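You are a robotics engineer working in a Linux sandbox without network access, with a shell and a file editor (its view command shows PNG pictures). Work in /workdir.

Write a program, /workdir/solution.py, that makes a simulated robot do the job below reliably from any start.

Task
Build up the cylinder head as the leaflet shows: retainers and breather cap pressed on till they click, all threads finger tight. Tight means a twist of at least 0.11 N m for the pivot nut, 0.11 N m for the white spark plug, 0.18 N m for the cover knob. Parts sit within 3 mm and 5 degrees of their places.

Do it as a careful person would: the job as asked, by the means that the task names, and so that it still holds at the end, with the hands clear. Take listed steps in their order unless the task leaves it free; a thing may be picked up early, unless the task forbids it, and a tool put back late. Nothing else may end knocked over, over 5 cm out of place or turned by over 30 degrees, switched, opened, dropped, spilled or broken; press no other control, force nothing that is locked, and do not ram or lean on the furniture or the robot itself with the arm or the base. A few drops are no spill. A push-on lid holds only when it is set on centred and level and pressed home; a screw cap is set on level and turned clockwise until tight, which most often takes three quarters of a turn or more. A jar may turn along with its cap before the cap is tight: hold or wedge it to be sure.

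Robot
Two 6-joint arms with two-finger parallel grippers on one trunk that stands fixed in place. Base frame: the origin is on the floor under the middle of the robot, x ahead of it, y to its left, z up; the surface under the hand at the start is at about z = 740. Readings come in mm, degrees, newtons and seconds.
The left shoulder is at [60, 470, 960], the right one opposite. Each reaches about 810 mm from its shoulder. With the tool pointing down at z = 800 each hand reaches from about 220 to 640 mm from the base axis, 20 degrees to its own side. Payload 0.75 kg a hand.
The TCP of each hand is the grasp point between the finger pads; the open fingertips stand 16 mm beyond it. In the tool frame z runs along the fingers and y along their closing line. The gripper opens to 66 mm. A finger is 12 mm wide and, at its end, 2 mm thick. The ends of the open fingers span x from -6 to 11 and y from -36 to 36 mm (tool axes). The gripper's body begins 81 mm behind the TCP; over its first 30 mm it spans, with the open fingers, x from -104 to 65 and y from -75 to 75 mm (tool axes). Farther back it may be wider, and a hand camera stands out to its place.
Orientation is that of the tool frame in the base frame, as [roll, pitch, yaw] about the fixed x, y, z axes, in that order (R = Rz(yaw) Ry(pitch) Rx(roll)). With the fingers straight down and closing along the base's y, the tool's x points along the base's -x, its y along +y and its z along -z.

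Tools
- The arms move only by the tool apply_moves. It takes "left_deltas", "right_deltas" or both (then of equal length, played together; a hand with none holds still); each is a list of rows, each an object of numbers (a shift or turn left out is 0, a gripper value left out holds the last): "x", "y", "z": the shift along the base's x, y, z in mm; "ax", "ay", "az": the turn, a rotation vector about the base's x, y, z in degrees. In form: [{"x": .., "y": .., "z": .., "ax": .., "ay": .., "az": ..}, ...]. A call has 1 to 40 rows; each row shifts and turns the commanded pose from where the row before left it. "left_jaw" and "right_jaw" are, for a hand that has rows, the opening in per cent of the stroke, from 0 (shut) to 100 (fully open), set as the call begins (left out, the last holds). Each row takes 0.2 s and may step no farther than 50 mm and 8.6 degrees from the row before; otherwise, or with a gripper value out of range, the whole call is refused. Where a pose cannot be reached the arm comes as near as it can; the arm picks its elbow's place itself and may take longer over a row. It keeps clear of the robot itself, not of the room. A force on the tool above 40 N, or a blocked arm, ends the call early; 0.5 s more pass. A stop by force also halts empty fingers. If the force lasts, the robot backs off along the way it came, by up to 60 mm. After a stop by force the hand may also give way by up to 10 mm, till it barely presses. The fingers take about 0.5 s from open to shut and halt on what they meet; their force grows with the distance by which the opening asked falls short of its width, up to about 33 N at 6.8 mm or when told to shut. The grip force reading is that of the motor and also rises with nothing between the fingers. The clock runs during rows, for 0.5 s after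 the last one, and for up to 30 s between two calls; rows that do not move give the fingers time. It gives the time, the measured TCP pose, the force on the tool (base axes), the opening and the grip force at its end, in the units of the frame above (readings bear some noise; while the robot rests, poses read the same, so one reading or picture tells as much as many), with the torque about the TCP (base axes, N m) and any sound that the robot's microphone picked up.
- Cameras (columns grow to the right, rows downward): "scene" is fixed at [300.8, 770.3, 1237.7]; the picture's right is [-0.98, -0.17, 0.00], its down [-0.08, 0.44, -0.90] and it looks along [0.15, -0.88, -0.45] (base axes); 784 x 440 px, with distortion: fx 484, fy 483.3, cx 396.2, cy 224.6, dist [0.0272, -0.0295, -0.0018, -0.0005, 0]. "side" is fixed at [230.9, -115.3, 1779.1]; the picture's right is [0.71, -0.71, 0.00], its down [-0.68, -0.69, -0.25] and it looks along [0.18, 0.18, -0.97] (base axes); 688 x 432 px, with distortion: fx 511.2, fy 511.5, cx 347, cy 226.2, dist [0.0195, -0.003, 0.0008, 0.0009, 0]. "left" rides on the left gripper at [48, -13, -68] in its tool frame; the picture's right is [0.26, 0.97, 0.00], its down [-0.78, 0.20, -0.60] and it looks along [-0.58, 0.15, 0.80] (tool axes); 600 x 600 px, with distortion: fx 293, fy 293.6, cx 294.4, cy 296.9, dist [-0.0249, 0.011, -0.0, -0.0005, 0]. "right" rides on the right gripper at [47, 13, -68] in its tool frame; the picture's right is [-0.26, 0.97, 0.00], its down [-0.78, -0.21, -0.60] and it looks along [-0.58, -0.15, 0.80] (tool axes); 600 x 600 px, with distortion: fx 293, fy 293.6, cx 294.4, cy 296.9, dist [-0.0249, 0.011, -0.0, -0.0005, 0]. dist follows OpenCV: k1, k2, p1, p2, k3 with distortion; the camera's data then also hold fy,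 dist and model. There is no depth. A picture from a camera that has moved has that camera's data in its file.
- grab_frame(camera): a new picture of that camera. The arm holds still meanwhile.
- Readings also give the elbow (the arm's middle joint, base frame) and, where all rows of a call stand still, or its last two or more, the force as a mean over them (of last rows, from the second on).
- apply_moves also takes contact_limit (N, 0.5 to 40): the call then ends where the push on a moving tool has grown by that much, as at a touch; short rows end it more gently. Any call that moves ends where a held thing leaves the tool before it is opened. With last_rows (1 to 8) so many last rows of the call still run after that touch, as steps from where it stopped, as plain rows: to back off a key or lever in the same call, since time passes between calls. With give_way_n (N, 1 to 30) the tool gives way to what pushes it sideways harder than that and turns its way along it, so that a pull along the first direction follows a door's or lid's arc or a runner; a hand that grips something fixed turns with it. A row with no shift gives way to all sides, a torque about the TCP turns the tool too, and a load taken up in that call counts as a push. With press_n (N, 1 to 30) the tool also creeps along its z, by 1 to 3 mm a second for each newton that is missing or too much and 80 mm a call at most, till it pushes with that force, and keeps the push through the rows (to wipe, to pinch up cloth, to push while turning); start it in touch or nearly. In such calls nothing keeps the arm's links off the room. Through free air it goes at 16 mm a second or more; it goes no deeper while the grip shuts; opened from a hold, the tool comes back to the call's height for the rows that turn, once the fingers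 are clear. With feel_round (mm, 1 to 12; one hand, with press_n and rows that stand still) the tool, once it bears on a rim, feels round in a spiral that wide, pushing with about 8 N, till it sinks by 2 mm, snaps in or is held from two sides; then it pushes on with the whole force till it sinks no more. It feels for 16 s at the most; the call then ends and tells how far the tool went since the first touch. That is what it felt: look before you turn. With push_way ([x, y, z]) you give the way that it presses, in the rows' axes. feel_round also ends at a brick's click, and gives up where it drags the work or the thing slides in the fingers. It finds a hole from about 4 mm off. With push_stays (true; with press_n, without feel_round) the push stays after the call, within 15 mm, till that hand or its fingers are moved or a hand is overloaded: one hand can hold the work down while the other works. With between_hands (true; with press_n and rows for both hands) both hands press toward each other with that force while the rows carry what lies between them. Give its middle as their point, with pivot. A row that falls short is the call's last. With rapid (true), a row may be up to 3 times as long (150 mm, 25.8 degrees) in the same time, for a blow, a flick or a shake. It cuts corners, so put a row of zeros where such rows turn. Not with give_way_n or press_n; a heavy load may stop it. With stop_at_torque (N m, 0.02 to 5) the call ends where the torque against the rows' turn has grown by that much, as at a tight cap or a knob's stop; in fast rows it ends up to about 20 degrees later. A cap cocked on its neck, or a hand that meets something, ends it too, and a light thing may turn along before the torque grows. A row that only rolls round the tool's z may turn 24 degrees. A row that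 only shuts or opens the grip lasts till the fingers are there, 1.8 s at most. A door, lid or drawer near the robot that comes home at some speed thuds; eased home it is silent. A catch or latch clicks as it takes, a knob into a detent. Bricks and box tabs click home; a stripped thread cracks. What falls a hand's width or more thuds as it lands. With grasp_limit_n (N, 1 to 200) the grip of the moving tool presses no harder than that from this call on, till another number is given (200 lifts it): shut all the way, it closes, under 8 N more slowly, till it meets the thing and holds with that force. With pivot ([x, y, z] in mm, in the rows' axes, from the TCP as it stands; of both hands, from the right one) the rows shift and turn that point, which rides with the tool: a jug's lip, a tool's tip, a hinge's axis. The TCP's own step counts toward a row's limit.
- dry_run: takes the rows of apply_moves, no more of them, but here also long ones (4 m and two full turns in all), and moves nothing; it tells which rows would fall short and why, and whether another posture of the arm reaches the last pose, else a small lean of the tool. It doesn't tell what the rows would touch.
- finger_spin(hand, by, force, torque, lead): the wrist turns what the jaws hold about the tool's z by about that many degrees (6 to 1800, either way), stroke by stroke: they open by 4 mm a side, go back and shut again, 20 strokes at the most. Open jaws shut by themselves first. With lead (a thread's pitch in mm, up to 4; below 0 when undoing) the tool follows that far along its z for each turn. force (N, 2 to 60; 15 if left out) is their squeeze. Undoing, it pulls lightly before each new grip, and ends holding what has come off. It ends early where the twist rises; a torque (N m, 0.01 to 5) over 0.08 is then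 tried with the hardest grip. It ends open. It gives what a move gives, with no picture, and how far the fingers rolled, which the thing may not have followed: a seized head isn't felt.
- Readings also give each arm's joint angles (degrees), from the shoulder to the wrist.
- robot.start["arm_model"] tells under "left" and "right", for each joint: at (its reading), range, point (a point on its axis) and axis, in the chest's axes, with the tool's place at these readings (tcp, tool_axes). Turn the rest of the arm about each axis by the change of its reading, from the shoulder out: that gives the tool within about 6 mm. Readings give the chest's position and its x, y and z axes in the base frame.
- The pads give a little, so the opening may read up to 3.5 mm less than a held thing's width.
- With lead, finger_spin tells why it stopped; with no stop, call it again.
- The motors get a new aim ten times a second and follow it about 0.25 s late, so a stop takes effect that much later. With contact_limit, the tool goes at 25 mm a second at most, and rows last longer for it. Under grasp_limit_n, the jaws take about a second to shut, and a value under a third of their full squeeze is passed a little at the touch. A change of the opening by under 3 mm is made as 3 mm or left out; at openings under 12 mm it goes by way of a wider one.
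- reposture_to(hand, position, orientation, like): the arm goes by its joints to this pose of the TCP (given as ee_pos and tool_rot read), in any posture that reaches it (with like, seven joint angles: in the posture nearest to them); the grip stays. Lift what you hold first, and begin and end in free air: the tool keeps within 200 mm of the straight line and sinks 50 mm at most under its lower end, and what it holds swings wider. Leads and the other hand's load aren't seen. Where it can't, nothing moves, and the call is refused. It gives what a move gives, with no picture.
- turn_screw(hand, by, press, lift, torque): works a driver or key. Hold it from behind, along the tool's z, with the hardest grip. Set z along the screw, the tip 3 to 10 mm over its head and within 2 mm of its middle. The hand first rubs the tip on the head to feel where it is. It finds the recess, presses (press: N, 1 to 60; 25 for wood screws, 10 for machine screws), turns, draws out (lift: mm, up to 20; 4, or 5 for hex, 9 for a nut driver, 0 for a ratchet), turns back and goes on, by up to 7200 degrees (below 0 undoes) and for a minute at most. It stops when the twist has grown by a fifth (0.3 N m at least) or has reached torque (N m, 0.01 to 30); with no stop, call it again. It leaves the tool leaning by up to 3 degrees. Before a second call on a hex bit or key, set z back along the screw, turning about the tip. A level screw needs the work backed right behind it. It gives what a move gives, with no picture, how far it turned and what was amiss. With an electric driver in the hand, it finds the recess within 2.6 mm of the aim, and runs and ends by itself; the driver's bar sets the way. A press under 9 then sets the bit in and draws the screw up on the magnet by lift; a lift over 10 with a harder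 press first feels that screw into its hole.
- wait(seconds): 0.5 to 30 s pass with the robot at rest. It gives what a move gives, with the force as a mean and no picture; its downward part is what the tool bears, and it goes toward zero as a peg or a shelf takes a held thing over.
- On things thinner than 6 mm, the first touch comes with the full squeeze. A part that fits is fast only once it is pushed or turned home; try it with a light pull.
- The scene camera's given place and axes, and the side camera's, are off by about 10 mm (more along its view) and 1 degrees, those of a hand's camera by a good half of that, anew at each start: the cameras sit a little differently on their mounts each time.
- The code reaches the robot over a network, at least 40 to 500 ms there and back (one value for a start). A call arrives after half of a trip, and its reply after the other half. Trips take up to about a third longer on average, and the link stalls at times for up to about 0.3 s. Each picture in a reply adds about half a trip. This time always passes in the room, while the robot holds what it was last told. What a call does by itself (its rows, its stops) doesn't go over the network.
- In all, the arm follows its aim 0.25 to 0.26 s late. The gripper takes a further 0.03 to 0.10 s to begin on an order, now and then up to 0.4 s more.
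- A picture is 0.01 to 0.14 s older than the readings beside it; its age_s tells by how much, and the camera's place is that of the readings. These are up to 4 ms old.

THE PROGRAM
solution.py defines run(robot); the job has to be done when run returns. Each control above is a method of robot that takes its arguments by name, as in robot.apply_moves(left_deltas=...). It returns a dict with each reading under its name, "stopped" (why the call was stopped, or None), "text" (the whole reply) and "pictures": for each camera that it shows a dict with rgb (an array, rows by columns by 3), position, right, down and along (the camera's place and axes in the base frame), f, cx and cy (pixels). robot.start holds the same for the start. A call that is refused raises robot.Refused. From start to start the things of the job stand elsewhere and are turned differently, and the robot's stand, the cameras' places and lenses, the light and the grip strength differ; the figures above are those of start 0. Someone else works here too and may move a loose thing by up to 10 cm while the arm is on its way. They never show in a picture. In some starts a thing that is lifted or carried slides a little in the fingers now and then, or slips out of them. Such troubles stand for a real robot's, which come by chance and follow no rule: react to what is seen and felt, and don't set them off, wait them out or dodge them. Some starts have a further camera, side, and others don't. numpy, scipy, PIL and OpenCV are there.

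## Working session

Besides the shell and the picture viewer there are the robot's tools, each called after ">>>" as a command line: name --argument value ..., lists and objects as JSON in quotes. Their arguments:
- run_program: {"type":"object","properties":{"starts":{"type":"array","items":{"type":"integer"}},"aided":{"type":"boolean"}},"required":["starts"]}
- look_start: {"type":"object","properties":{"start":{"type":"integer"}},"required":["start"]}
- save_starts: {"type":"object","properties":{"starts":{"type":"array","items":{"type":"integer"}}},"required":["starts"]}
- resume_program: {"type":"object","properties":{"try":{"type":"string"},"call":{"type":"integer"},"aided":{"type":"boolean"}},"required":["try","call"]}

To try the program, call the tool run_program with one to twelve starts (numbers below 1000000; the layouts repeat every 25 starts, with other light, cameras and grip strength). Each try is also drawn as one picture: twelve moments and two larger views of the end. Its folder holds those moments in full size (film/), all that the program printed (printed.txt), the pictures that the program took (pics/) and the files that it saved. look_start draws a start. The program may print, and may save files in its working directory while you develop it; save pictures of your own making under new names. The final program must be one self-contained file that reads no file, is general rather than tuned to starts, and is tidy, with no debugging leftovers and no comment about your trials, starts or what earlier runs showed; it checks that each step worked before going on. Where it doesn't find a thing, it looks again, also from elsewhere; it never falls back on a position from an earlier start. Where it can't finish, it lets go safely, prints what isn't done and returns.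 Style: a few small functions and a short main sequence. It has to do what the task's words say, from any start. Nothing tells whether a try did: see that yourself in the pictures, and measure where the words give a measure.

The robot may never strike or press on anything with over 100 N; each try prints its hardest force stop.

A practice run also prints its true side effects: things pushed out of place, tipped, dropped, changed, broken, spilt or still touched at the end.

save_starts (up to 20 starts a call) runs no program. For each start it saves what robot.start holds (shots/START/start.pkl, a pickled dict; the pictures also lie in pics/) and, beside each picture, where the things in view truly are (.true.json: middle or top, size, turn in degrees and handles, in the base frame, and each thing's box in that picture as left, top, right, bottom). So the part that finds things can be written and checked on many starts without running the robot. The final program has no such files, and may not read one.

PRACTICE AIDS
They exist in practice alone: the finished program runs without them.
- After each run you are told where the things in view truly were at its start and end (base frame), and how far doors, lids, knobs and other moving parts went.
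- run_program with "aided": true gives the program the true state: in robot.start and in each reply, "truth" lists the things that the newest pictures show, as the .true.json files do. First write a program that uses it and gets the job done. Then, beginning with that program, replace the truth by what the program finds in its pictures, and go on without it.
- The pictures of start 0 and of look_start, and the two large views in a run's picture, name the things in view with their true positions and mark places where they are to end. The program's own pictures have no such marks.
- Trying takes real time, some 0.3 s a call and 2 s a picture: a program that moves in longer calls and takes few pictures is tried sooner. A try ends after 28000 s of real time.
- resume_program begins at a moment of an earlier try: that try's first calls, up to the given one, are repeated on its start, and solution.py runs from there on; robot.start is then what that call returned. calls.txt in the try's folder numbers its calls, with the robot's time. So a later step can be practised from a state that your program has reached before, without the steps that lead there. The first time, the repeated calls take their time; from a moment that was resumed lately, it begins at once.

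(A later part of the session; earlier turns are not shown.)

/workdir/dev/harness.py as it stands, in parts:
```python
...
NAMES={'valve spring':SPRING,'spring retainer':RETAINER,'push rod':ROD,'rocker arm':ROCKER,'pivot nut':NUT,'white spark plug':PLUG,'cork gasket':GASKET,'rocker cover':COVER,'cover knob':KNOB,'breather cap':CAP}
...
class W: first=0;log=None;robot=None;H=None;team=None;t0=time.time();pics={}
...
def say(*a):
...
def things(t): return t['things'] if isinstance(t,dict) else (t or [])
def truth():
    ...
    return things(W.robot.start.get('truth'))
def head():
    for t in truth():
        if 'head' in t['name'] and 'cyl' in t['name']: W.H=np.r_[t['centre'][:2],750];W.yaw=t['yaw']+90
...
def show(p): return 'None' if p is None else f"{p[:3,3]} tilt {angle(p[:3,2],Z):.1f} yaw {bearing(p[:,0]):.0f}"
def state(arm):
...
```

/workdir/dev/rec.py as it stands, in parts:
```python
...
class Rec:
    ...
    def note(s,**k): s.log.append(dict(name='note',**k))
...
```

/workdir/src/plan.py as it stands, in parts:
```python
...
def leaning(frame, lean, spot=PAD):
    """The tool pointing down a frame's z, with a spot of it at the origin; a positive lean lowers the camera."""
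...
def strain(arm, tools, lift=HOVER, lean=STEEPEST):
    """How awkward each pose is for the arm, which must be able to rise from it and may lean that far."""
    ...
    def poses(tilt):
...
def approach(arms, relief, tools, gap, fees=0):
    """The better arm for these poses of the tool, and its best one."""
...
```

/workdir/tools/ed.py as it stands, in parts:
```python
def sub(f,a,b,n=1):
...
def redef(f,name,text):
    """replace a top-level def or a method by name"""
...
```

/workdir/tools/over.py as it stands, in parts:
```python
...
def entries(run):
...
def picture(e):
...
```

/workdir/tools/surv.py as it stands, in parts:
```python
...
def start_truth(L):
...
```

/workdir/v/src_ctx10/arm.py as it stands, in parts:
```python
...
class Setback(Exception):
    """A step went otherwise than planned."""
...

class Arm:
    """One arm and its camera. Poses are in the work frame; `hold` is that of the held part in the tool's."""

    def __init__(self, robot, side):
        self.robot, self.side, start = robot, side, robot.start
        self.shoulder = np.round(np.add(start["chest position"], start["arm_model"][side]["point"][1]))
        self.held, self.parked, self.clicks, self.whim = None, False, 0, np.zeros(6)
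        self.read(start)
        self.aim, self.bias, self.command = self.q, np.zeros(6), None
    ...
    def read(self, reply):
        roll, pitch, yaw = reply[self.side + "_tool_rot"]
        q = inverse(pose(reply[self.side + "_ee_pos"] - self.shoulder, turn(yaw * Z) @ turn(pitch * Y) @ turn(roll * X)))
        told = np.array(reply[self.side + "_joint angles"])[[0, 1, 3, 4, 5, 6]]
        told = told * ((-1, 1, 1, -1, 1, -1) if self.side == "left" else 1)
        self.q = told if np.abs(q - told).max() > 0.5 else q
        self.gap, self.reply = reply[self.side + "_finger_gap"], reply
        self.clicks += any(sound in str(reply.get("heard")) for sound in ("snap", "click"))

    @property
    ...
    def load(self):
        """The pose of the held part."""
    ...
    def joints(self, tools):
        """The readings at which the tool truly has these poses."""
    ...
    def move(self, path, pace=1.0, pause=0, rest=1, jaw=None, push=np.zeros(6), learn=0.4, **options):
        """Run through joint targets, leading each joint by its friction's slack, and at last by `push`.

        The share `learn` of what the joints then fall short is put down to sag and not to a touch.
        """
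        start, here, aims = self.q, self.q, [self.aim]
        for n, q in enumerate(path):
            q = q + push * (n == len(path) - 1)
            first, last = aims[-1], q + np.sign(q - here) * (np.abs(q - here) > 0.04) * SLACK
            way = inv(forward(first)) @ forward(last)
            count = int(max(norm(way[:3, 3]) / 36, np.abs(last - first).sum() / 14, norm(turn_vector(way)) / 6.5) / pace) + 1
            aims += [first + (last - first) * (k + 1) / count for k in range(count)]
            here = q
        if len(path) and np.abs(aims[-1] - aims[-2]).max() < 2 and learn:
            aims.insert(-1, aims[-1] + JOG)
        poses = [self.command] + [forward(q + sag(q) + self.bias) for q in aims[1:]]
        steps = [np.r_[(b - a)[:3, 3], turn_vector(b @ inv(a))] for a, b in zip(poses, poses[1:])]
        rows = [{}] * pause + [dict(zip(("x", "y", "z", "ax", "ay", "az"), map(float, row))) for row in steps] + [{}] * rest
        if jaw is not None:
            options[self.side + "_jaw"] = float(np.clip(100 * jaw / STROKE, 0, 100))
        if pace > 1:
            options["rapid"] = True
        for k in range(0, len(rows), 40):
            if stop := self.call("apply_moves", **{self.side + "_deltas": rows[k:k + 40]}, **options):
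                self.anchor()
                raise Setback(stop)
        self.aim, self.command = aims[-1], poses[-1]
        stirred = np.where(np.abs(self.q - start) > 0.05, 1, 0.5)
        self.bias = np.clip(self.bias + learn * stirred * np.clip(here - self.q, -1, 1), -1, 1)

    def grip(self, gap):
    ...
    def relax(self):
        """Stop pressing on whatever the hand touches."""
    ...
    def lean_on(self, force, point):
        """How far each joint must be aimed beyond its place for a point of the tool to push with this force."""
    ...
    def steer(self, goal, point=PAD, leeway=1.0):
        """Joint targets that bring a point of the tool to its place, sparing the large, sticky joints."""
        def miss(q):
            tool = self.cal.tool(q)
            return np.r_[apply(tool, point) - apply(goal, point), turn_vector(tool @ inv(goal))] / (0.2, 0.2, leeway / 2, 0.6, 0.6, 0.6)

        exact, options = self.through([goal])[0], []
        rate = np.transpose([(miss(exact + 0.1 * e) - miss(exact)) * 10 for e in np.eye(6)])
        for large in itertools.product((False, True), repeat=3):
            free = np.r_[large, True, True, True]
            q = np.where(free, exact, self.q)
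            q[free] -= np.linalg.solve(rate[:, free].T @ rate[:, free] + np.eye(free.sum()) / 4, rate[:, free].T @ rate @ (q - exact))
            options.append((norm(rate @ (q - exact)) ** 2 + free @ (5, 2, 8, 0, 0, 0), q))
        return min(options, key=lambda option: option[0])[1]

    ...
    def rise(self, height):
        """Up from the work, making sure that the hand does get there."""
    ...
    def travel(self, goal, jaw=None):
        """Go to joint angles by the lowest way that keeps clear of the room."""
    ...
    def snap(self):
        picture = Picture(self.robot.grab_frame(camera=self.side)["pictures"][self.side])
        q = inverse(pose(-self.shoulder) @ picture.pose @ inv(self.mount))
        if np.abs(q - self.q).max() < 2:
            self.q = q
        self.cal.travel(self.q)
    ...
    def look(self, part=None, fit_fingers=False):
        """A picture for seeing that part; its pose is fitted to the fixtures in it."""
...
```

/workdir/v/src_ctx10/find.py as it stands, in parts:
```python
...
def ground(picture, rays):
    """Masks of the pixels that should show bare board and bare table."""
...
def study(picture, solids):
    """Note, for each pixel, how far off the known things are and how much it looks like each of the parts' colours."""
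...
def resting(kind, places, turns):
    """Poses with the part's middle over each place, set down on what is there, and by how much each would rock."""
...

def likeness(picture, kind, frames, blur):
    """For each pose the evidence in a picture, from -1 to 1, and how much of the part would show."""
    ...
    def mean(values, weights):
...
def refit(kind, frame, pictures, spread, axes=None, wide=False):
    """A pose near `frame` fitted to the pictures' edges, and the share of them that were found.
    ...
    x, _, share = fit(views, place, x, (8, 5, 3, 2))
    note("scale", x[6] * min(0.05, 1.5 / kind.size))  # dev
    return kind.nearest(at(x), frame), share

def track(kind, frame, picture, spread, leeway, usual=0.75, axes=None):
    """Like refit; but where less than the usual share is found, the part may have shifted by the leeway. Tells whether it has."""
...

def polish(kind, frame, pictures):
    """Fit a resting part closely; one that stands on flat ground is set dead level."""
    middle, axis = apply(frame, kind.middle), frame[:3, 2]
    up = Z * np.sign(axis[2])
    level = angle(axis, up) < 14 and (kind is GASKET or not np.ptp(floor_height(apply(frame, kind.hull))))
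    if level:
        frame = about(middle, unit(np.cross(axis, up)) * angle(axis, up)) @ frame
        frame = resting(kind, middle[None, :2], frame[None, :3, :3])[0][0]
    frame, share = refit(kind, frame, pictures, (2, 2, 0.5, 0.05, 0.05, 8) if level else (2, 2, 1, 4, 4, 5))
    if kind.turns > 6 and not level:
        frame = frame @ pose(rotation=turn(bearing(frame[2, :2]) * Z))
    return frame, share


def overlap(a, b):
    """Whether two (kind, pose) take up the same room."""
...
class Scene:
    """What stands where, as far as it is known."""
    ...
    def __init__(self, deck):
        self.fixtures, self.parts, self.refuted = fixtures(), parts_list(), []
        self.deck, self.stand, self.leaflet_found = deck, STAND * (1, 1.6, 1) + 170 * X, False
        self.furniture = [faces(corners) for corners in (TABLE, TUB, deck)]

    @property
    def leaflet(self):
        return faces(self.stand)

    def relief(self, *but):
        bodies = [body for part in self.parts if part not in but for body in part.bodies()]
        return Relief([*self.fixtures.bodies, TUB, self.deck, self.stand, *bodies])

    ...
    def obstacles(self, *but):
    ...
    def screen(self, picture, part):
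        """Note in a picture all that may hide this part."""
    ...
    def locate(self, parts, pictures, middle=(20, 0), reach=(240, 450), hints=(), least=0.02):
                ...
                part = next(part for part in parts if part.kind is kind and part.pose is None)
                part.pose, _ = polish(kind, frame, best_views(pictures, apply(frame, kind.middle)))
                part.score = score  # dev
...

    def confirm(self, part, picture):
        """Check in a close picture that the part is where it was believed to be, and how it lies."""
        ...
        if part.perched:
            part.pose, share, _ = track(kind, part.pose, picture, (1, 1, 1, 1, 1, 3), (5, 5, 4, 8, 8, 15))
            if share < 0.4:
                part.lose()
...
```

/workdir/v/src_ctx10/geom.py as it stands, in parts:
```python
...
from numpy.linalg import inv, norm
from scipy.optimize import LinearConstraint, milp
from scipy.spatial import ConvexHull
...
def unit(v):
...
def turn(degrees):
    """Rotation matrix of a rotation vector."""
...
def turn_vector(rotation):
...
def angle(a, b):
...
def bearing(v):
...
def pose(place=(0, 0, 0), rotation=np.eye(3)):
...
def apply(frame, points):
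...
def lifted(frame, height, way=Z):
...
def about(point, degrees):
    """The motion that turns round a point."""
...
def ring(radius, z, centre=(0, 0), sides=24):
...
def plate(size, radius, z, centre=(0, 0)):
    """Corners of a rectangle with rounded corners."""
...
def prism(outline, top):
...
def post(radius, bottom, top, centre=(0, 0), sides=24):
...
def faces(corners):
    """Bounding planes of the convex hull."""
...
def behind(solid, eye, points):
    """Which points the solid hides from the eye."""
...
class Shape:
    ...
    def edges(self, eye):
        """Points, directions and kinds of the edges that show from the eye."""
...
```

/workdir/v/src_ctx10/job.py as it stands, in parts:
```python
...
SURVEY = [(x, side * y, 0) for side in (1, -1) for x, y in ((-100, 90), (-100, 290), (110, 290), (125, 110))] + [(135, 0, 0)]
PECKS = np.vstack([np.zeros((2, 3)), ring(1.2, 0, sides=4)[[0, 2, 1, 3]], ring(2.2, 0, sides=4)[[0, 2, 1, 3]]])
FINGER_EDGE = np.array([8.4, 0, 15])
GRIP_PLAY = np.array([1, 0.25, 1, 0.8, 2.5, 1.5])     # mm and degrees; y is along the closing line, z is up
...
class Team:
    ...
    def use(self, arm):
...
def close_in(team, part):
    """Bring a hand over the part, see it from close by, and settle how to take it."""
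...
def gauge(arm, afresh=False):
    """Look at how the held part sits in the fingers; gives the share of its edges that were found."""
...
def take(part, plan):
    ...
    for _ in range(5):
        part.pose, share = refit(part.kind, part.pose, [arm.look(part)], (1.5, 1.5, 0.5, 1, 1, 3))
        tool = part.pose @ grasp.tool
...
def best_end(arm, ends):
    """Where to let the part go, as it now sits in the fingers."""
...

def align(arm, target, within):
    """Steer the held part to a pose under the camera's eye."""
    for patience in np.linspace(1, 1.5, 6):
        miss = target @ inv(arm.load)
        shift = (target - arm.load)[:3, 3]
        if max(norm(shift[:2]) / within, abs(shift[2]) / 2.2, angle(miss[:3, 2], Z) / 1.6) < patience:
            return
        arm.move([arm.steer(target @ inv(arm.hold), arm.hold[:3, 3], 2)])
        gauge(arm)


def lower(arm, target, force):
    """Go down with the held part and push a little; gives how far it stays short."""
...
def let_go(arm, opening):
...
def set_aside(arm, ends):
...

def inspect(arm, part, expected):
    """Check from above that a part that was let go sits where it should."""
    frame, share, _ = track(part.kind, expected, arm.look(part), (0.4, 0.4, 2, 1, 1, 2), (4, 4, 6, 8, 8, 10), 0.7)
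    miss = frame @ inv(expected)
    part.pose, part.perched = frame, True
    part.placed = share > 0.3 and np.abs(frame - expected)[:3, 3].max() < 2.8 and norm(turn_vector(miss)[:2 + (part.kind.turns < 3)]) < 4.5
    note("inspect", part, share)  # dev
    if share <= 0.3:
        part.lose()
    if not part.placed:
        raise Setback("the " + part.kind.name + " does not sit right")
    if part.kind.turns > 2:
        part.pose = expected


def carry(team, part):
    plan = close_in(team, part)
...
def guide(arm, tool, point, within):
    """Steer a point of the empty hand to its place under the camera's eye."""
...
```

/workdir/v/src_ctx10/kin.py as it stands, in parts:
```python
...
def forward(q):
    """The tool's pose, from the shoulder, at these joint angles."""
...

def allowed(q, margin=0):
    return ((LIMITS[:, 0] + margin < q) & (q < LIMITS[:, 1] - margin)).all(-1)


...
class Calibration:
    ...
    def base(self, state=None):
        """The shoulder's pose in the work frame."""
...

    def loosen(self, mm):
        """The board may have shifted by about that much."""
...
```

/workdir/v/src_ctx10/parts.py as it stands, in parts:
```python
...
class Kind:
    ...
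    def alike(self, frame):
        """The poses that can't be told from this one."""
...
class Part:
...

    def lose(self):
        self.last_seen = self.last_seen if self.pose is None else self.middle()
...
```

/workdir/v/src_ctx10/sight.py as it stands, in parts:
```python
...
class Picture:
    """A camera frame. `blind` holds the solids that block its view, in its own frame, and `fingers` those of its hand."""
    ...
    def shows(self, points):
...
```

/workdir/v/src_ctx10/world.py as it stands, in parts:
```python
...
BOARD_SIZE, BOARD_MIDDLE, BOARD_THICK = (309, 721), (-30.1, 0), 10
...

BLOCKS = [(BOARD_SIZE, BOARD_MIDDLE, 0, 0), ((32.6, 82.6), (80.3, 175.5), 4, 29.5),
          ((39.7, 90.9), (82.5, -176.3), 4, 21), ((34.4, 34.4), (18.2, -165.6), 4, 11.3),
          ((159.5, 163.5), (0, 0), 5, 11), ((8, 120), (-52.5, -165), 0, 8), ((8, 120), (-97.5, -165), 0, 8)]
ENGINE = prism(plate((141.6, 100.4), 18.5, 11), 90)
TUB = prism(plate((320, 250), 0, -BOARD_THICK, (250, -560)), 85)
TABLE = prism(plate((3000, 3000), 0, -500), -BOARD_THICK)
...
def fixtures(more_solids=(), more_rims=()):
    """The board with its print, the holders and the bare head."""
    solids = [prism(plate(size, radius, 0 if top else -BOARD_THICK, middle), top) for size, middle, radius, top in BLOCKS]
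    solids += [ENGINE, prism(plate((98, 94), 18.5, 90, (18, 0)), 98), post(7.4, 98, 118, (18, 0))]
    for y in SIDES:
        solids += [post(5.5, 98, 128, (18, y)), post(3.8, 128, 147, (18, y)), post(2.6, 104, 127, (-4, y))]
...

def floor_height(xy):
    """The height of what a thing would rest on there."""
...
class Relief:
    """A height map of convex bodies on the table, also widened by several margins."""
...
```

```bash
cd /workdir && cat > tools/i1.py <<'E'
"""i1.py: share and likeness of parts at their goals, present or absent"""
import sys; sys.path[:0]=['/workdir/tools']
from over import *
from collections import defaultdict
HOOK[0]=lambda *a:None
R=defaultdict(list);deck=prism(plate((500,1300),0,-50,(-520,0)),90)
for run in sys.argv[1:]:
    E=entries(run);H=None
    for c,e in E.items():
        T=things(e['truth'])
        for t in T:
            if 'head' in t['name'] and 'cyl' in t['name']: H=np.r_[t['centre'][:2],750]
        if 'pose' not in e or H is None or e['held'] or c%2: continue
        S=Scene(deck);eye=e['pose'][:3,3]
        def there(p):
            m=apply(p.goal,p.kind.middle);d=[(np.array(t['centre'])-H-m,t) for t in T if NAMES.get(t['name']) is p.kind]
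            return next(((d,t) for d,t in d if norm(d[:2])<6 and -4<d[2]<12),None)
        on=[there(p) for p in S.parts]
        if on[12] and not on[13]: pass
        for p,o in zip(S.parts,on): p.pose=lifted(p.goal,max(0,o[0][2]) if o[0][2]>2 else 0) if o else None
        last=[n for n in range(15) if on[n]];n0=max(last) if last else -1
        pic=None
        for n in {n0,n0+1,n0+2,10}-{-1,15,16}:
            p=S.parts[n];k=p.kind
            if n in(13,14) and not on[12]: continue
            f=p.pose if on[n] else lifted(p.goal,k.loose);m=apply(f,k.middle);cam=apply(inv(e['pose']),m)
            if not 80<norm(cam)<210 or angle(cam,Z)>32 or (k.turns==6 and on[n] and on[n][0][2]<2): continue
            if on[n] and k.turns==6: f=f@pose(rotation=turn((on[n][1]['yaw']+90+(30 if k is NUT else 0))*Z))
            pic=picture(e);S.screen(pic,p);study(pic,S.obstacles(p))
            g,share,slid=track(k,f,pic,(0.4,0.4,2,1,1,2),(4,4,6,8,8,10),.7);like,shown=likeness(pic,k,g[None],1)
            R[k.name,bool(on[n])].append((share,like[0],shown[0],slid))
for key in sorted(R):
    a=np.array(R[key]);a=a[a[:,2]>.25]
    if len(a): print(key,len(a),'share',np.percentile(a[:,0],[0,10,50,90,100]).round(2).tolist(),'like/shown',np.percentile(a[:,1]/a[:,2],[0,10,50,90,100]).round(2).tolist(),'slid',a[:,3].mean().round(2))
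E
export OMP_NUM_THREADS=1; (timeout 550 python3 tools/i1.py 023_start26 023_start36 023_start30 > v/ia.txt 2>&1 & timeout 550 python3 tools/i1.py 023_start38 023_start42 022_start26 > v/ib.txt 2>&1; wait); cat v/ia.txt v/ib.txt
```

```text
('gasket', False) 13 share [0.62, 0.73, 0.84, 0.87, 0.91] like/shown [-0.51, -0.47, -0.33, -0.2, -0.16] slid 0.0
('pivot nut', False) 10 share [0.39, 0.49, 0.59, 0.7, 0.73] like/shown [-0.88, -0.85, -0.65, -0.55, -0.51] slid 0.6
('pivot nut', True) 11 share [0.86, 0.86, 0.91, 0.94, 0.96] like/shown [0.56, 0.58, 0.61, 0.63, 0.66] slid 0.0
('push rod', True) 1 share [0.86, 0.86, 0.86, 0.86, 0.86] like/shown [0.19, 0.19, 0.19, 0.19, 0.19] slid 0.0
('rocker arm', False) 1 share [0.47, 0.47, 0.47, 0.47, 0.47] like/shown [-0.26, -0.26, -0.26, -0.26, -0.26] slid 0.0
('rocker arm', True) 1 share [0.72, 0.72, 0.72, 0.72, 0.72] like/shown [0.12, 0.12, 0.12, 0.12, 0.12] slid 0.0
('rocker cover', False) 3 share [0.42, 0.44, 0.52, 0.57, 0.58] like/shown [-0.86, -0.85, -0.83, -0.59, -0.53] slid 0.0
('rocker cover', True) 1 share [0.89, 0.89, 0.89, 0.89, 0.89] like/shown [0.6, 0.6, 0.6, 0.6, 0.6] slid 0.0
('spark plug', False) 9 share [0.23, 0.27, 0.59, 0.68, 0.69] like/shown [-0.45, -0.41, -0.24, -0.17, -0.15] slid 0.67
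('spark plug', True) 2 share [0.73, 0.73, 0.74, 0.74, 0.74] like/shown [-0.04, -0.04, -0.03, -0.03, -0.03] slid 0.0
('breather cap', False) 10 share [0.18, 0.21, 0.23, 0.3, 0.53] like/shown [-0.82, -0.82, -0.81, -0.79, -0.75] slid 0.0
('breather cap', True) 6 share [0.76, 0.79, 0.87, 0.89, 0.91] like/shown [0.41, 0.41, 0.43, 0.45, 0.46] slid 0.0
('cover knob', True) 10 share [0.86, 0.88, 0.91, 0.93, 0.94] like/shown [-0.01, 0.0, 0.03, 0.06, 0.06] slid 0.0
('gasket', False) 15 share [0.69, 0.71, 0.74, 0.8, 0.84] like/shown [-0.41, -0.4, -0.35, -0.34, -0.32] slid 0.0
('pivot nut', False) 2 share [0.52, 0.53, 0.58, 0.63, 0.64] like/shown [-0.86, -0.85, -0.81, -0.77, -0.76] slid 0.5
('pivot nut', True) 16 share [0.8, 0.81, 0.86, 0.93, 0.95] like/shown [0.49, 0.5, 0.61, 0.66, 0.68] slid 0.0
('push rod', False) 1 share [0.51, 0.51, 0.51, 0.51, 0.51] like/shown [-0.22, -0.22, -0.22, -0.22, -0.22] slid 0.0
('push rod', True) 1 share [0.91, 0.91, 0.91, 0.91, 0.91] like/shown [0.18, 0.18, 0.18, 0.18, 0.18] slid 0.0
('rocker arm', False) 5 share [0.48, 0.51, 0.63, 0.74, 0.81] like/shown [-0.2, -0.2, -0.15, -0.07, -0.05] slid 0.6
('rocker arm', True) 1 share [0.8, 0.8, 0.8, 0.8, 0.8] like/shown [0.18, 0.18, 0.18, 0.18, 0.18] slid 0.0
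('rocker cover', False) 1 share [0.49, 0.49, 0.49, 0.49, 0.49] like/shown [-0.64, -0.64, -0.64, -0.64, -0.64] slid 0.0
('spark plug', False) 1 share [0.51, 0.51, 0.51, 0.51, 0.51] like/shown [-0.21, -0.21, -0.21, -0.21, -0.21] slid 1.0
('spark plug', True) 4 share [0.78, 0.79, 0.81, 0.81, 0.82] like/shown [-0.06, -0.06, -0.04, -0.02, -0.02] slid 0.0
('spring retainer', False) 2 share [0.45, 0.45, 0.49, 0.53, 0.54] like/shown [-0.36, -0.33, -0.23, -0.13, -0.11] slid 0.5
('spring retainer', True) 8 share [0.83, 0.84, 0.9, 0.93, 0.94] like/shown [0.19, 0.19, 0.22, 0.26, 0.3] slid 0.0
```

```bash
cd /workdir && python3 - <<'E'
import sys; sys.path[:0]=['tools']
from ed import *
# geom
sub('geom','from scipy.optimize import LinearConstraint, milp','from scipy.optimize import LinearConstraint, least_squares, milp')
# world: raster floor with the head's tops
sub('world','''((8, 120), (-97.5, -165), 0, 8)]
ENGINE = prism(plate((141.6, 100.4), 18.5, 11), 90)
''','''((8, 120), (-97.5, -165), 0, 8),
          ((141.6, 100.4), (0, 0), 18.5, 90), ((98, 94), (18, 0), 18.5, 98)]
''')
sub('world','''    solids = [prism(plate(size, radius, 0 if top else -BOARD_THICK, middle), top) for size, middle, radius, top in BLOCKS]
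    solids += [ENGINE, prism(plate((98, 94), 18.5, 90, (18, 0)), 98), post(7.4, 98, 118, (18, 0))]
''','''    solids = [prism(plate(size, radius, bottom, middle), top) for size, middle, radius, bottom, top in BLOCKS]
    solids += [post(7.4, 98, 118, (18, 0))]
''')
s=open('src/world.py').read()
a=s.index('BLOCKS = ');b=s.index('TUB = ')
s=s[:a].rstrip('\n')+'''

# size, middle, corner radius, bottom and top
BLOCKS = [(BOARD_SIZE, BOARD_MIDDLE, 0, -BOARD_THICK, 0), ((32.6, 82.6), (80.3, 175.5), 4, 0, 29.5),
          ((39.7, 90.9), (82.5, -176.3), 4, 0, 21), ((34.4, 34.4), (18.2, -165.6), 4, 0, 11.3),
          ((8, 120), (-52.5, -165), 0, 0, 8), ((8, 120), (-97.5, -165), 0, 0, 8),
          ((159.5, 163.5), (0, 0), 5, 0, 11), ((141.6, 100.4), (0, 0), 18.5, 11, 90), ((98, 94), (18, 0), 18.5, 90, 98)]
'''+s[b:]
open('src/world.py','w').write(s)
redef('world','floor_height','''
@cache
def floor_map():
    heights = np.full((1600, 1600), -BOARD_THICK, np.float32)
    for size, middle, radius, _, top in BLOCKS:
        cv2.fillConvexPoly(heights, np.int32(np.rint(2 * plate(size, radius, 0, middle)[:, 1::-1] + 800)), top)
    return heights


def floor_height(xy):
    """The height of what a thing would rest on there."""
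    cells = np.rint(2 * xy[..., :2] + 800).astype(int).clip(0, 1599)
    return floor_map()[cells[..., 0], cells[..., 1]].astype(float)
''')
# find
sub('find','''    note("scale", x[6] * min(0.05, 1.5 / kind.size))  # dev\n''','')
redef('find','polish','''
def polish(kind, frame, pictures):
    """Fit a resting part closely; one that stands on flat ground is set dead level."""
    axis = frame[:3, 2]
    up = Z * np.sign(axis[2])
    level = angle(axis, up) < 14 and (kind is GASKET or not np.ptp(floor_height(apply(frame, kind.hull))))
    if level:
        frame = about(apply(frame, kind.middle), unit(np.cross(axis, up)) * angle(axis, up)) @ frame
    for _ in range(2):
        frame = resting(kind, apply(frame, kind.middle)[None, :2], frame[None, :3, :3])[0][0]
        frame, _ = refit(kind, frame, pictures, (2, 2, 0.1, 0.05, 0.05, 8) if level else (2, 2, 0.3, 3, 3, 5))
    if kind.turns > 6 and not level:
        frame = frame @ pose(rotation=turn(bearing(frame[2, :2]) * Z))
    return frame
''')
sub('find','part.pose, _ = polish(','part.pose = polish(')
sub('find','''    def confirm(self, part, picture):''','''    def shows(self, part, picture, frame, share):
        """Whether a fit that found this share of the edges is borne out by the picture's colours and clearer edges."""
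        study(picture, self.obstacles(part) + picture.fingers)
        like, shown = likeness(picture, part.kind, frame[None], 1)
        return share + 2 * like[0] / max(shown[0], 0.1) > 0.5

    def confirm(self, part, picture):''')
sub('find','''(1, 1, 1, 1, 1, 3), (5, 5, 4, 8, 8, 15))
            if share < 0.4:''','''(1, 1, 0.3, 1, 1, 3), (5, 5, 4, 8, 8, 15))
            if not self.shows(part, picture, part.pose, share):''')
sub('find','study(picture, self.obstacles(part) + picture.fingers)','study(picture, self.obstacles(part))')
# kin / plan margins
sub('kin','''def allowed(q, margin=0):
    return ((LIMITS[:, 0] + margin < q) & (q < LIMITS[:, 1] - margin)).all(-1)''','''def allowed(q, margin=0):
    margin = margin * np.array([1, 0.5, 1, 1, 1, 1])
    return ((LIMITS[:, 0] + margin < q) & (q < LIMITS[:, 1] - margin)).all(-1)''')
# arm
sub('arm','''        self.clicks += any(sound in str(reply.get("heard")) for sound in ("snap", "click"))
''','''        self.listen(reply)

    def listen(self, reply):
        heard = str(reply.get("heard"))
        self.clicks += heard.count("snap") + heard.count("click") - heard.count("pop")
''')
sub('arm','''            way = inv(forward(first)) @ forward(last)
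            count = int(max(norm(way[:3, 3]) / 36, np.abs(last - first).sum() / 14, norm(turn_vector(way)) / 6.5) / pace) + 1
''','''            count = int(rows_needed(first, last) / pace) + 1
''')
sub('arm','''class Arm:''','''def rows_needed(first, last):
    """How many even steps of the joints keep each step of the tool within a row's limits."""
    marks = [forward(q) for q in np.linspace(first, last, 7)]
    ways = [inv(a) @ b for a, b in zip(marks, marks[1:])]
    return max(np.abs(last - first).sum() / 14, *(6 * max(norm(way[:3, 3]) / 38, norm(turn_vector(way)) / 6.8) for way in ways))


class Arm:''')
redef('arm','through','''
    def through(self, tools, point=PAD):
        """Joint targets for these poses; where a joint ends or would swing round, the tool leans a little about the point."""
        def miss(q):
            now = self.cal.tool(q)
            return np.r_[apply(now - tool, point), turn_vector(now @ inv(tool)), (q - path[-1]) / 25]

        path = [self.q.clip(*LIMITS.T)]
        for tool, q in zip(tools, self.joints(np.array(tools))):
            if not allowed(q) or np.abs(q - path[-1]).max() > 50:
                q = least_squares(miss, path[-1], bounds=LIMITS.T, max_nfev=30).x
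                if norm(miss(q)[:6]) > 6:
                    raise Setback("a pose is out of reach")
            path.append(q)
        return np.array(path[1:])
''')
sub('arm','exact, options = self.through([goal])[0], []','exact, options = self.through([goal], point)[0], []')
sub('arm','''        picture = Picture(self.robot.grab_frame(camera=self.side)["pictures"][self.side])
''','''        reply = self.robot.grab_frame(camera=self.side)
        picture = Picture(reply["pictures"][self.side])
        self.listen(reply)
''')
E
grep -n "heard" -r runs/023_start3[0468]/log.txt | head -5; python3 - <<'E'
import pickle,glob,collections
C=collections.Counter()
for f in glob.glob('/workdir/runs/02[23]*/log.pkl'):
    for e in pickle.load(open(f,'rb')):
        if e['name']!='note' and e['reply'].get('heard'): C[e['name'],str(e['reply']['heard'])]+=1
        if e['name']!='note' and e['reply'].get('stopped'): C['STOP',e['name'],str(e['reply']['stopped'])[:150]]+=1
for k,v in C.items(): print(v,k)
print([ (k,type(v)) for k,v in [e for e in pickle.load(open(f,'rb')) if e['name']=='grab_frame'][3]['reply'].items()])
E
```

```text
1 ('STOP', 'apply_moves', 'stopped in row 36 (right hand): the torque grew by the amount asked; the commanded pose is now the measured one')
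1 ('STOP', 'apply_moves', 'stopped in row 3 (right hand): the force on the tool passed its limit at 41 N (the readings are from after the stop); the commanded pose is now the me')
1 ('apply_moves', 'thud')
8 ('apply_moves', 'snap')
1 ('STOP', 'apply_moves', 'stopped in row 19 (right hand): the torque grew by the amount asked; the commanded pose is now the measured one')
3 ('STOP', 'apply_moves', 'stopped in row 6 (right hand): the torque grew by the amount asked; the commanded pose is now the measured one')
1 ('STOP', 'apply_moves', 'stopped in row 14 (left hand): the torque grew by the amount asked; the commanded pose is now the measured one')
1 ('STOP', 'apply_moves', 'stopped in row 28 (left hand): the torque grew by the amount asked; the commanded pose is now the measured one')
1 ('STOP', 'apply_moves', 'stopped in row 16 (left hand): the torque grew by the amount asked; the commanded pose is now the measured one')
1 ('STOP', 'apply_moves', 'stopped in row 29 (right hand): the torque grew by the amount asked; the commanded pose is now the measured one')
1 ('STOP', 'apply_moves', 'stopped in row 3 (right hand): the held thing left the tool; the commanded pose is now the measured one')
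1 ('STOP', 'apply_moves', 'stopped in row 14 (right hand): the torque grew by the amount asked; the commanded pose is now the measured one')
2 ('apply_moves', 'pop')
1 ('STOP', 'apply_moves', 'stopped in row 35 (right hand): the torque grew by the amount asked; the commanded pose is now the measured one')
1 ('STOP', 'apply_moves', 'stopped in row 7 (right hand): the torque grew by the amount asked; the commanded pose is now the measured one')
1 ('STOP', 'apply_moves', 'stopped in row 5 (left hand): the force on the tool passed its limit at 40 N (the readings are from after the stop); the commanded pose is now the mea')
1 ('STOP', 'apply_moves', 'stopped in row 9 (left hand): the torque grew by the amount asked; the commanded pose is now the measured one')
1 ('STOP', 'apply_moves', 'stopped in row 7 (left hand): the torque grew by the amount asked; the commanded pose is now the measured one')
1 ('STOP', 'apply_moves', 'stopped in row 8 (right hand): the torque grew by the amount asked; the commanded pose is now the measured one')
1 ('STOP', 'apply_moves', 'stopped in row 16 (right hand): the torque grew by the amount asked; the commanded pose is now the measured one')
1 ('STOP', 'apply_moves', 'stopped in row 9 (right hand): the torque grew by the amount asked; the commanded pose is now the measured one')
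1 ('apply_moves', 'thud, thud, thud')
[('stopped', <class 'NoneType'>), ('text', <class 'str'>), ('taken', <class 'str'>), ('truth', <class 'list'>)]
```

```bash
cd /workdir && python3 tools/over.py 023_start30 380 1.3 4 55n 59n 98n 122n 023_start26:1205n 1258n 1289n 1367n
```

```text
(no output)
```

View /workdir/v/a.png

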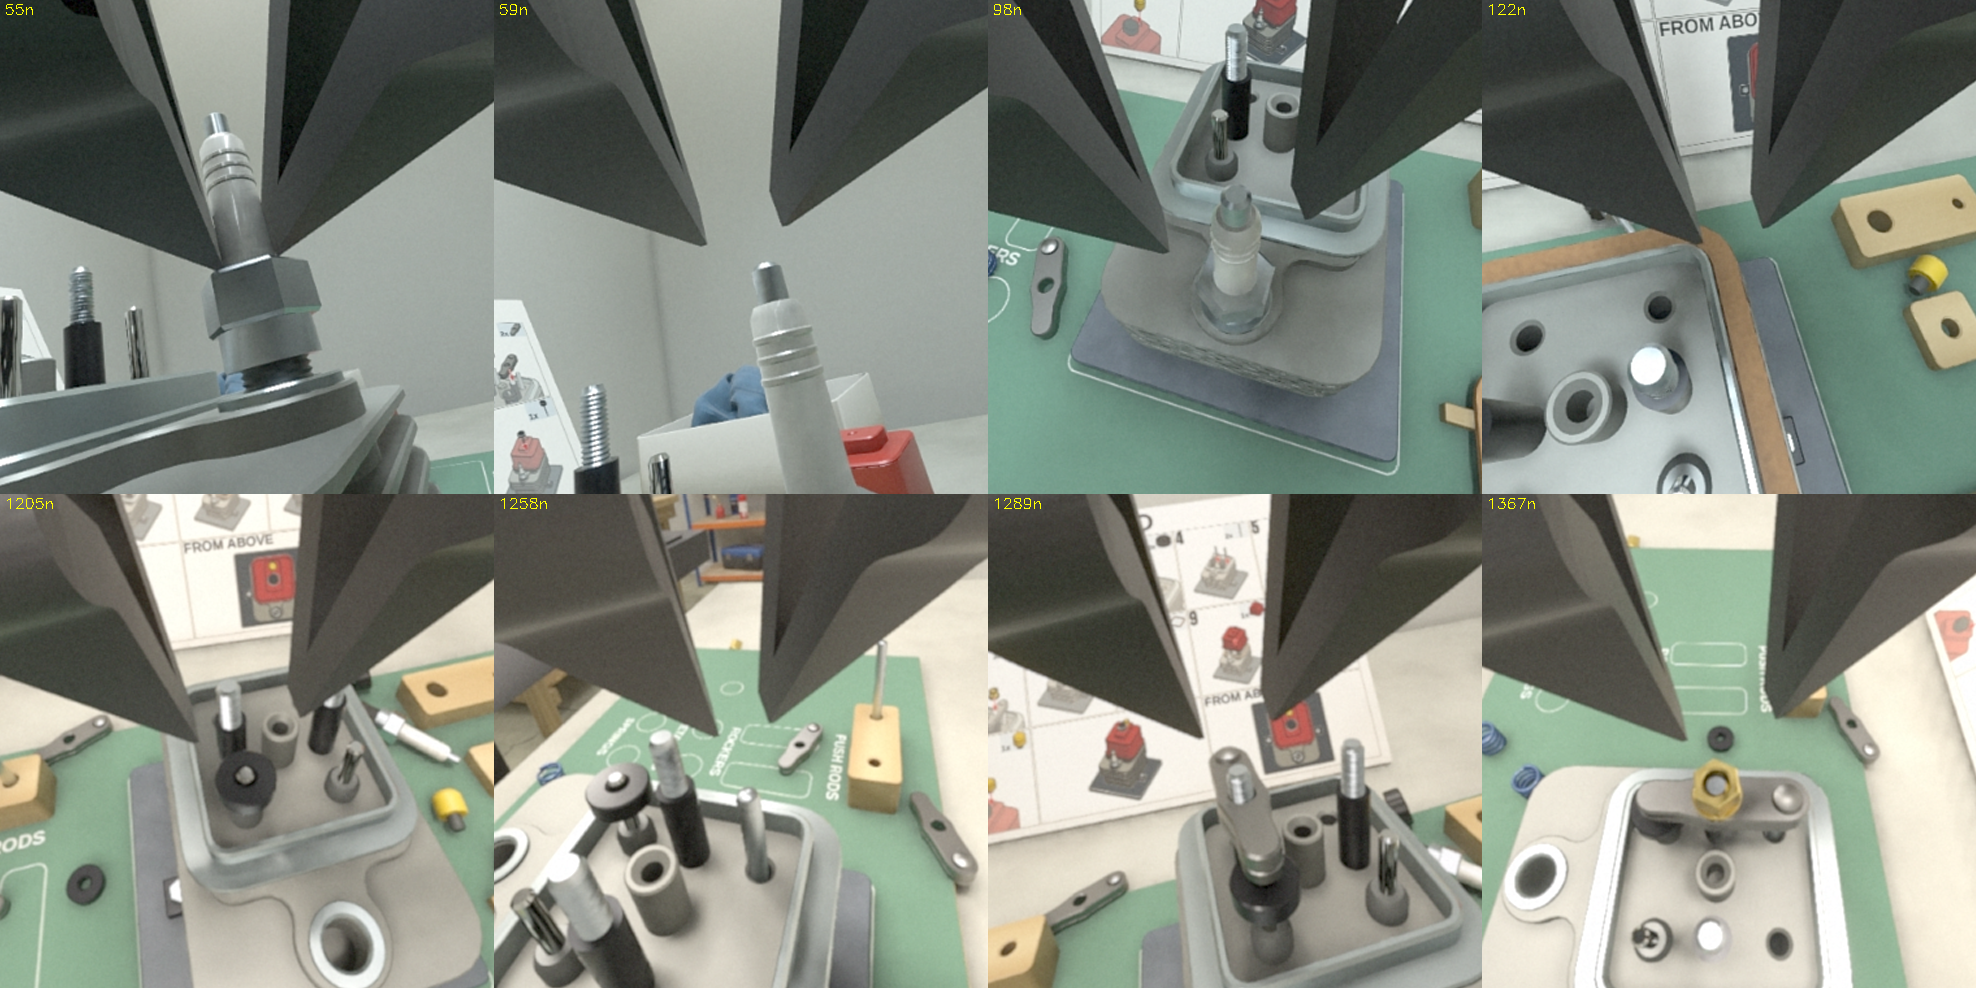

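```bash
cd /workdir && cat > /tmp/t.py <<'E'
import sys; sys.path[:0]=['/workdir/tools']
from surv import *
for L in range(25):
    T,H=start_truth(L);o=[]
    for t in T:
        c=t['c']
        if t['name'] in NAMES and (c[0]<-165 or abs(c[1])>325): o.append(f"{t['name'].split()[-1]}{c.round().astype(int).tolist()}")
        if t['name'] not in NAMES and 'head' not in t['name'] and L<3: print('   ',t['name'],c.round(),t.get('size'))
    print(L,H[:2],o)
E
python3 /tmp/t.py
```

```text
0 [505.   0.] ['nut[-169, 242, 7]']
1 [ 455. -150.] ['nut[-95, 370, 0]']
2 [ 455. -200.] ['nut[-127, 351, 7]', 'nut[-93, 359, 7]']
3 [405. 100.] []
4 [ 505. -150.] ['cover[-23, -349, 33]']
5 [ 455. -150.] []
6 [ 455. -150.] ['cover[-23, -354, 33]']
7 [ 455. -100.] ['arm[-166, 203, 7]', 'cover[94, -333, 32]', 'nut[-85, 357, 7]']
8 [455. -50.] ['cover[-35, -345, 33]', 'nut[-122, 346, 7]']
9 [455. -50.] ['nut[-134, 340, 7]']
10 [455. -50.] ['cover[-24, -331, 33]', 'nut[-152, 341, 7]']
11 [ 405. -200.] ['nut[-18, 347, 7]']
12 [ 455. -150.] []
13 [455.  50.] ['nut[-36, 391, -3]']
14 [ 455. -150.] ['nut[-28, 333, 7]']
15 [455. -50.] []
16 [455. -50.] ['nut[-109, 357, 7]']
17 [405. 100.] []
18 [455.   0.] ['cover[-50, -346, 33]', 'retainer[-166, 15, 4]', 'nut[-26, 352, 7]']
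19 [ 455. -250.] ['nut[-93, 351, 7]', 'nut[-125, 357, 7]']
20 [ 455. -200.] []
21 [ 405. -100.] ['cover[-24, -358, 33]']
22 [ 455. -150.] []
23 [455.  50.] ['nut[-93, 328, 7]']
24 [ 455. -150.] ['nut[-150, 385, -2]']
```

```bash
cd /workdir && python3 - <<'E'
import sys; sys.path[:0]=['tools']
from ed import *
sub('kin','''    def loosen(self, mm):''','''    def follow(self, motion):
        """The board has made this motion."""
        self.work = inv(self.base()) @ motion @ self.base() @ self.work

    def loosen(self, mm):''')
sub('find','''        self.deck, self.stand, self.leaflet_found = deck, STAND * (1, 1.6, 1) + 170 * X, False
        self.furniture = [faces(corners) for corners in (TABLE, TUB, deck)]

    @property
    def leaflet(self):
        return faces(self.stand)
''','''        self.tub, self.deck, self.stand = TUB, deck, STAND * (1, 1.6, 1) + 170 * X
        self.home, self.leaflet_found = np.eye(4), False    # home: where the board stood at first

    @property
    def furniture(self):
        return [faces(corners) for corners in (TABLE, self.tub, self.deck)]

    @property
    def leaflet(self):
        return faces(self.stand)

    def follow(self, motion):
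        """The board has made this motion; what touches the table has stayed behind."""
        back = inv(motion)
        self.home, self.refuted = back @ self.home, []
        self.tub, self.deck, self.stand = (apply(back, corners) for corners in (self.tub, self.deck, self.stand))
        for part in self.parts:
            if part.pose is not None and part.on_table():
                part.pose = settled(part.kind, back @ part.pose)
''')
sub('find','[*self.fixtures.bodies, TUB, self.deck','[*self.fixtures.bodies, self.tub, self.deck')
sub('find','''def likeness(''','''def settled(kind, frame):
    """The pose into which a part falls from this one, on flat ground."""
    up = frame[2, :3]
    ups = [(like[:3, :3] @ rest[2]) for like in kind.alike(np.eye(4)) for rest in kind.rests]
    near = max(ups, key=lambda other: other @ up)
    rotation = frame[:3, :3] @ turn(unit(np.cross(near, up)) * angle(near, up))
    return resting(kind, apply(frame, kind.middle)[None, :2], rotation[None])[0][0]


def likeness(''')
sub('parts','''    def lose(self):''','''    def on_table(self):
        return apply(self.pose, self.kind.hull)[:, 2].min() < 3 - BOARD_THICK

    def lose(self):''')
# job
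sub('job','''PECKS = np.vstack([np.zeros((2, 3)), ring(1.2, 0, sides=4)[[0, 2, 1, 3]], ring(2.2, 0, sides=4)[[0, 2, 1, 3]]])
''','''PECKS = np.array([(0, 0), (0, 0), (1.4, 0), (-1.4, 0), (0, 1.3), (0, -1.3), (2.7, 0), (-2.7, 0)])   # along and across the line of sight
''')
sub('job','[arm.look(part)], (1.5, 1.5, 0.5, 1, 1, 3))','[arm.look(part)], (1.5, 1.5, 0.1, 1, 1, 3))')
redef('job','align','''
def align(arm, target, within):
    """Steer the held part to a pose under the camera's eye, but not down against what stops it."""
    for n, patience in enumerate(np.linspace(1, 1.5, 6)):
        shift = (target - arm.load)[:3, 3]
        if max(norm(shift[:2]) / within, abs(shift[2]) / 2.2, angle((target @ inv(arm.load))[:3, 2], Z) / 1.6) < patience:
            return
        if n > 1 and shift[2] < -2.5:
            target = lifted(target, 2 - shift[2])
        arm.move([arm.steer(target @ inv(arm.hold), arm.hold[:3, 3], 2)])
        gauge(arm)
''')
redef('job','inspect','''
def inspect(arm, part, expected):
    """Check from above that a part that was let go sits where it should."""
    kind, picture = part.kind, arm.look(part)
    frame, share, _ = track(kind, expected, picture, (0.4, 0.4, 2, 1, 1, 2), (4, 4, 6, 8, 8, 10), 0.7)
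    shift, spin = (frame - expected)[:3, 3], turn_vector(frame @ inv(expected))[:2 + (kind.turns < 3)]
    part.pose, part.perched, seen = frame, True, arm.scene.shows(part, picture, frame, share)
    part.placed = seen and norm(shift[:2]) < 2.6 and abs(shift[2]) < 3.5 and norm(spin) < 4.5
    note("inspect", part, share)  # dev
    if not seen:
        part.lose()
    if not part.placed:
        raise Setback("the " + kind.name + " does not sit right")
    if kind.turns > 2:
        part.pose = expected
''')
E
cat > dev/config.py <<'E'
S=int(os.getcwd().split('start')[-1].split('_')[0])
def script(team):
    import exp1; exp1.main(team,S)
E
cat > dev/exp1.py <<'E'
from harness import *
def headpos():
    t=[t for t in truth() if 'head' in t['name']];return (t[0]['centre'],t[0]['yaw']) if t else None
def drag(team,spot,width,heading,moves):
    scene=team.scene
    tools=np.array([leaning(pose(spot,turn((heading+h)*Z)),lean) for h in(0,180,-20,20,160,200)[:6 if width<12 else 2] for lean in range(-45,46,9)])
    arm,tool=approach(team.arms,Relief([scene.deck]),tools,width+14)
    say('drag',arm.side,show(tool),arm.joints(tool))
    team.use(arm).travel(arm.joints(lifted(tool,40)),jaw=width+14)
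    guide(arm,lifted(tool,16),PAD,2);guide(arm,tool,PAD,1.6);arm.grip(0);say('gripped',state(arm),headpos())
    for d in moves:
        d=np.r_[d,0.];start=arm.tool;goal=arm.through([pose(d)@start])[0];push=np.zeros(6);q0=arm.q;base=arm.cal.base()
        marks=[q0+(goal-q0)*t for t in(.5,1,1,1,1,1,1,1,1,1,1,1)]
        for q in marks:
            try: arm.move([q],pace=.25,push=push,learn=0)
            except Setback as e: say('STOP',e);break
            say('  pulled',apply(arm.tool-start,PAD),'push',push,'err',q-arm.q,state(arm))
            if norm(apply(arm.tool-start,PAD)[:2]-d[:2])<4: break
            push=push+.6*(q-arm.q)
        arm.relax();got=apply(arm.tool-start,PAD)*(1,1,0);say(' relaxed',got,state(arm))
        arm.cal.follow(pose(got));arm.cal.loosen(6);p=arm.look();m=base@inv(arm.cal.base());say(' seen',p.share,show(m),headpos(),'pad',apply(arm.tool,PAD))
        scene.follow(m)
        for o in team.arms:
            if o is not arm: o.cal.follow(m)
    arm.relax();arm.grip(width+14);arm.rise(45);p=arm.look();say('end',p.share,show(scene.home),headpos())
def nut(team,way):
    part=team.scene.parts[8];part.goal=pose((18,-20 if W.H[1]<-30 else 20,138.6))
    for _ in range(2):
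        plan=close_in(team,part);arm=plan.arm;take(part,plan)
        if plan.ends.final: break
        set_aside(arm,plan.ends)
    e=plan.ends;e=e._replace(fees=e.fees+np.minimum(np.roll(strain(arm,e.poses@inv(arm.hold)),-3),30))
    end=best_end(arm,e);arm.travel(arm.joints(lifted(end,20)@inv(arm.hold)));gauge(arm)
    def pull(tag):
        arm.relax();t=arm.tool;q=arm.q;arm.move([q],pace=.5,push=arm.lean_on(7*Z,PAD),learn=0);up=apply(arm.tool-t,PAD);say(' PULL',tag,up,state(arm));gauge(arm);return up[2]
    for off in(3,2.2,1.5,.8,0):
        o=pose(off*np.array(way));align(arm,o@lifted(end,5.5),.6);say('OFFSET',off)
        short=lower(arm,o@end,3);say(' lowered',short,state(arm))
        pull('plain');align(arm,o@lifted(end,5.5),.6);short=lower(arm,o@end,3);say(' lowered',short,state(arm))
        tools=[about(arm.load[:3,3],-a*Z)@arm.tool for a in(15,30,45)];path=arm.through(tools)
        arm.move(path[:1],push=arm.lean_on(-4*Z,PAD),learn=0);arm.move([q+arm.lean_on(-4*Z,PAD) for q in path[1:]],learn=0);gauge(arm);say(' twisted',state(arm))
        if pull('twisted')<3: break
    let_go(arm,6);inspect(arm,part,about(end[:3,3],-45*Z)@end)
def main(team,S):
    if S==50: drag(team,(18,20,139),8,90,[(-40,0),(40,0),(-28,28),(-30,40)])
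    if S==51: drag(team,(-56,0,96.5),29,0,[(-40,0),(20,-20),(20,20)])
    if S==54: drag(team,(18,-20,139),8,90,[(-40,0),(10,40),(30,-40)])
    if S==52: nut(team,(1,0,0))
    if S==53: nut(team,(0,1,0))
    if S==61: nut(team,(-1,0,0))
E
sed -i 's/^def head():/def head():\n    if W.H is not None and W.team is not None and norm(W.team.scene.home-np.eye(4))<1e-6: pass/' dev/harness.py; sed -i '/if W.H is not None and W.team is not None/d' dev/harness.py
python3 -c "
import sys; sys.path[:0]=['/workdir/dev','/workdir/src']
import exp1"; OMP_NUM_THREADS=1 python3 tools/p1.py 3 | cut -c1-300;  OMP_NUM_THREADS=1 python3 tools/f2.py X 3 7; cat solution.py
```

```text
3 [405. 100.] spr:l7/0 spr:l8/0 ret:l8/0 p9 ret:l8/9 p9 rod:l6/0 rod:l6/0 arm:l8/0 arm:l10/27 nut:l6/0 sl240/0 nut:l6/0 sl240/0 plu:r48/45~20 sl240/0 gas:l14/-9d7 cov:r24/9(-140,-65,0)>l6/9 kno:r35/99 sl240/0 cap:l81/-81~46 p9 13s
3  18s
7 cove 0.26?2.8/8:9/y179 | knob 0.18?23.6/76:81 17s
import sys; sys.path.insert(0,'/workdir/dev')
import os; os.environ["OMP_NUM_THREADS"]=os.environ["OPENBLAS_NUM_THREADS"]="1"
from harness import run
```

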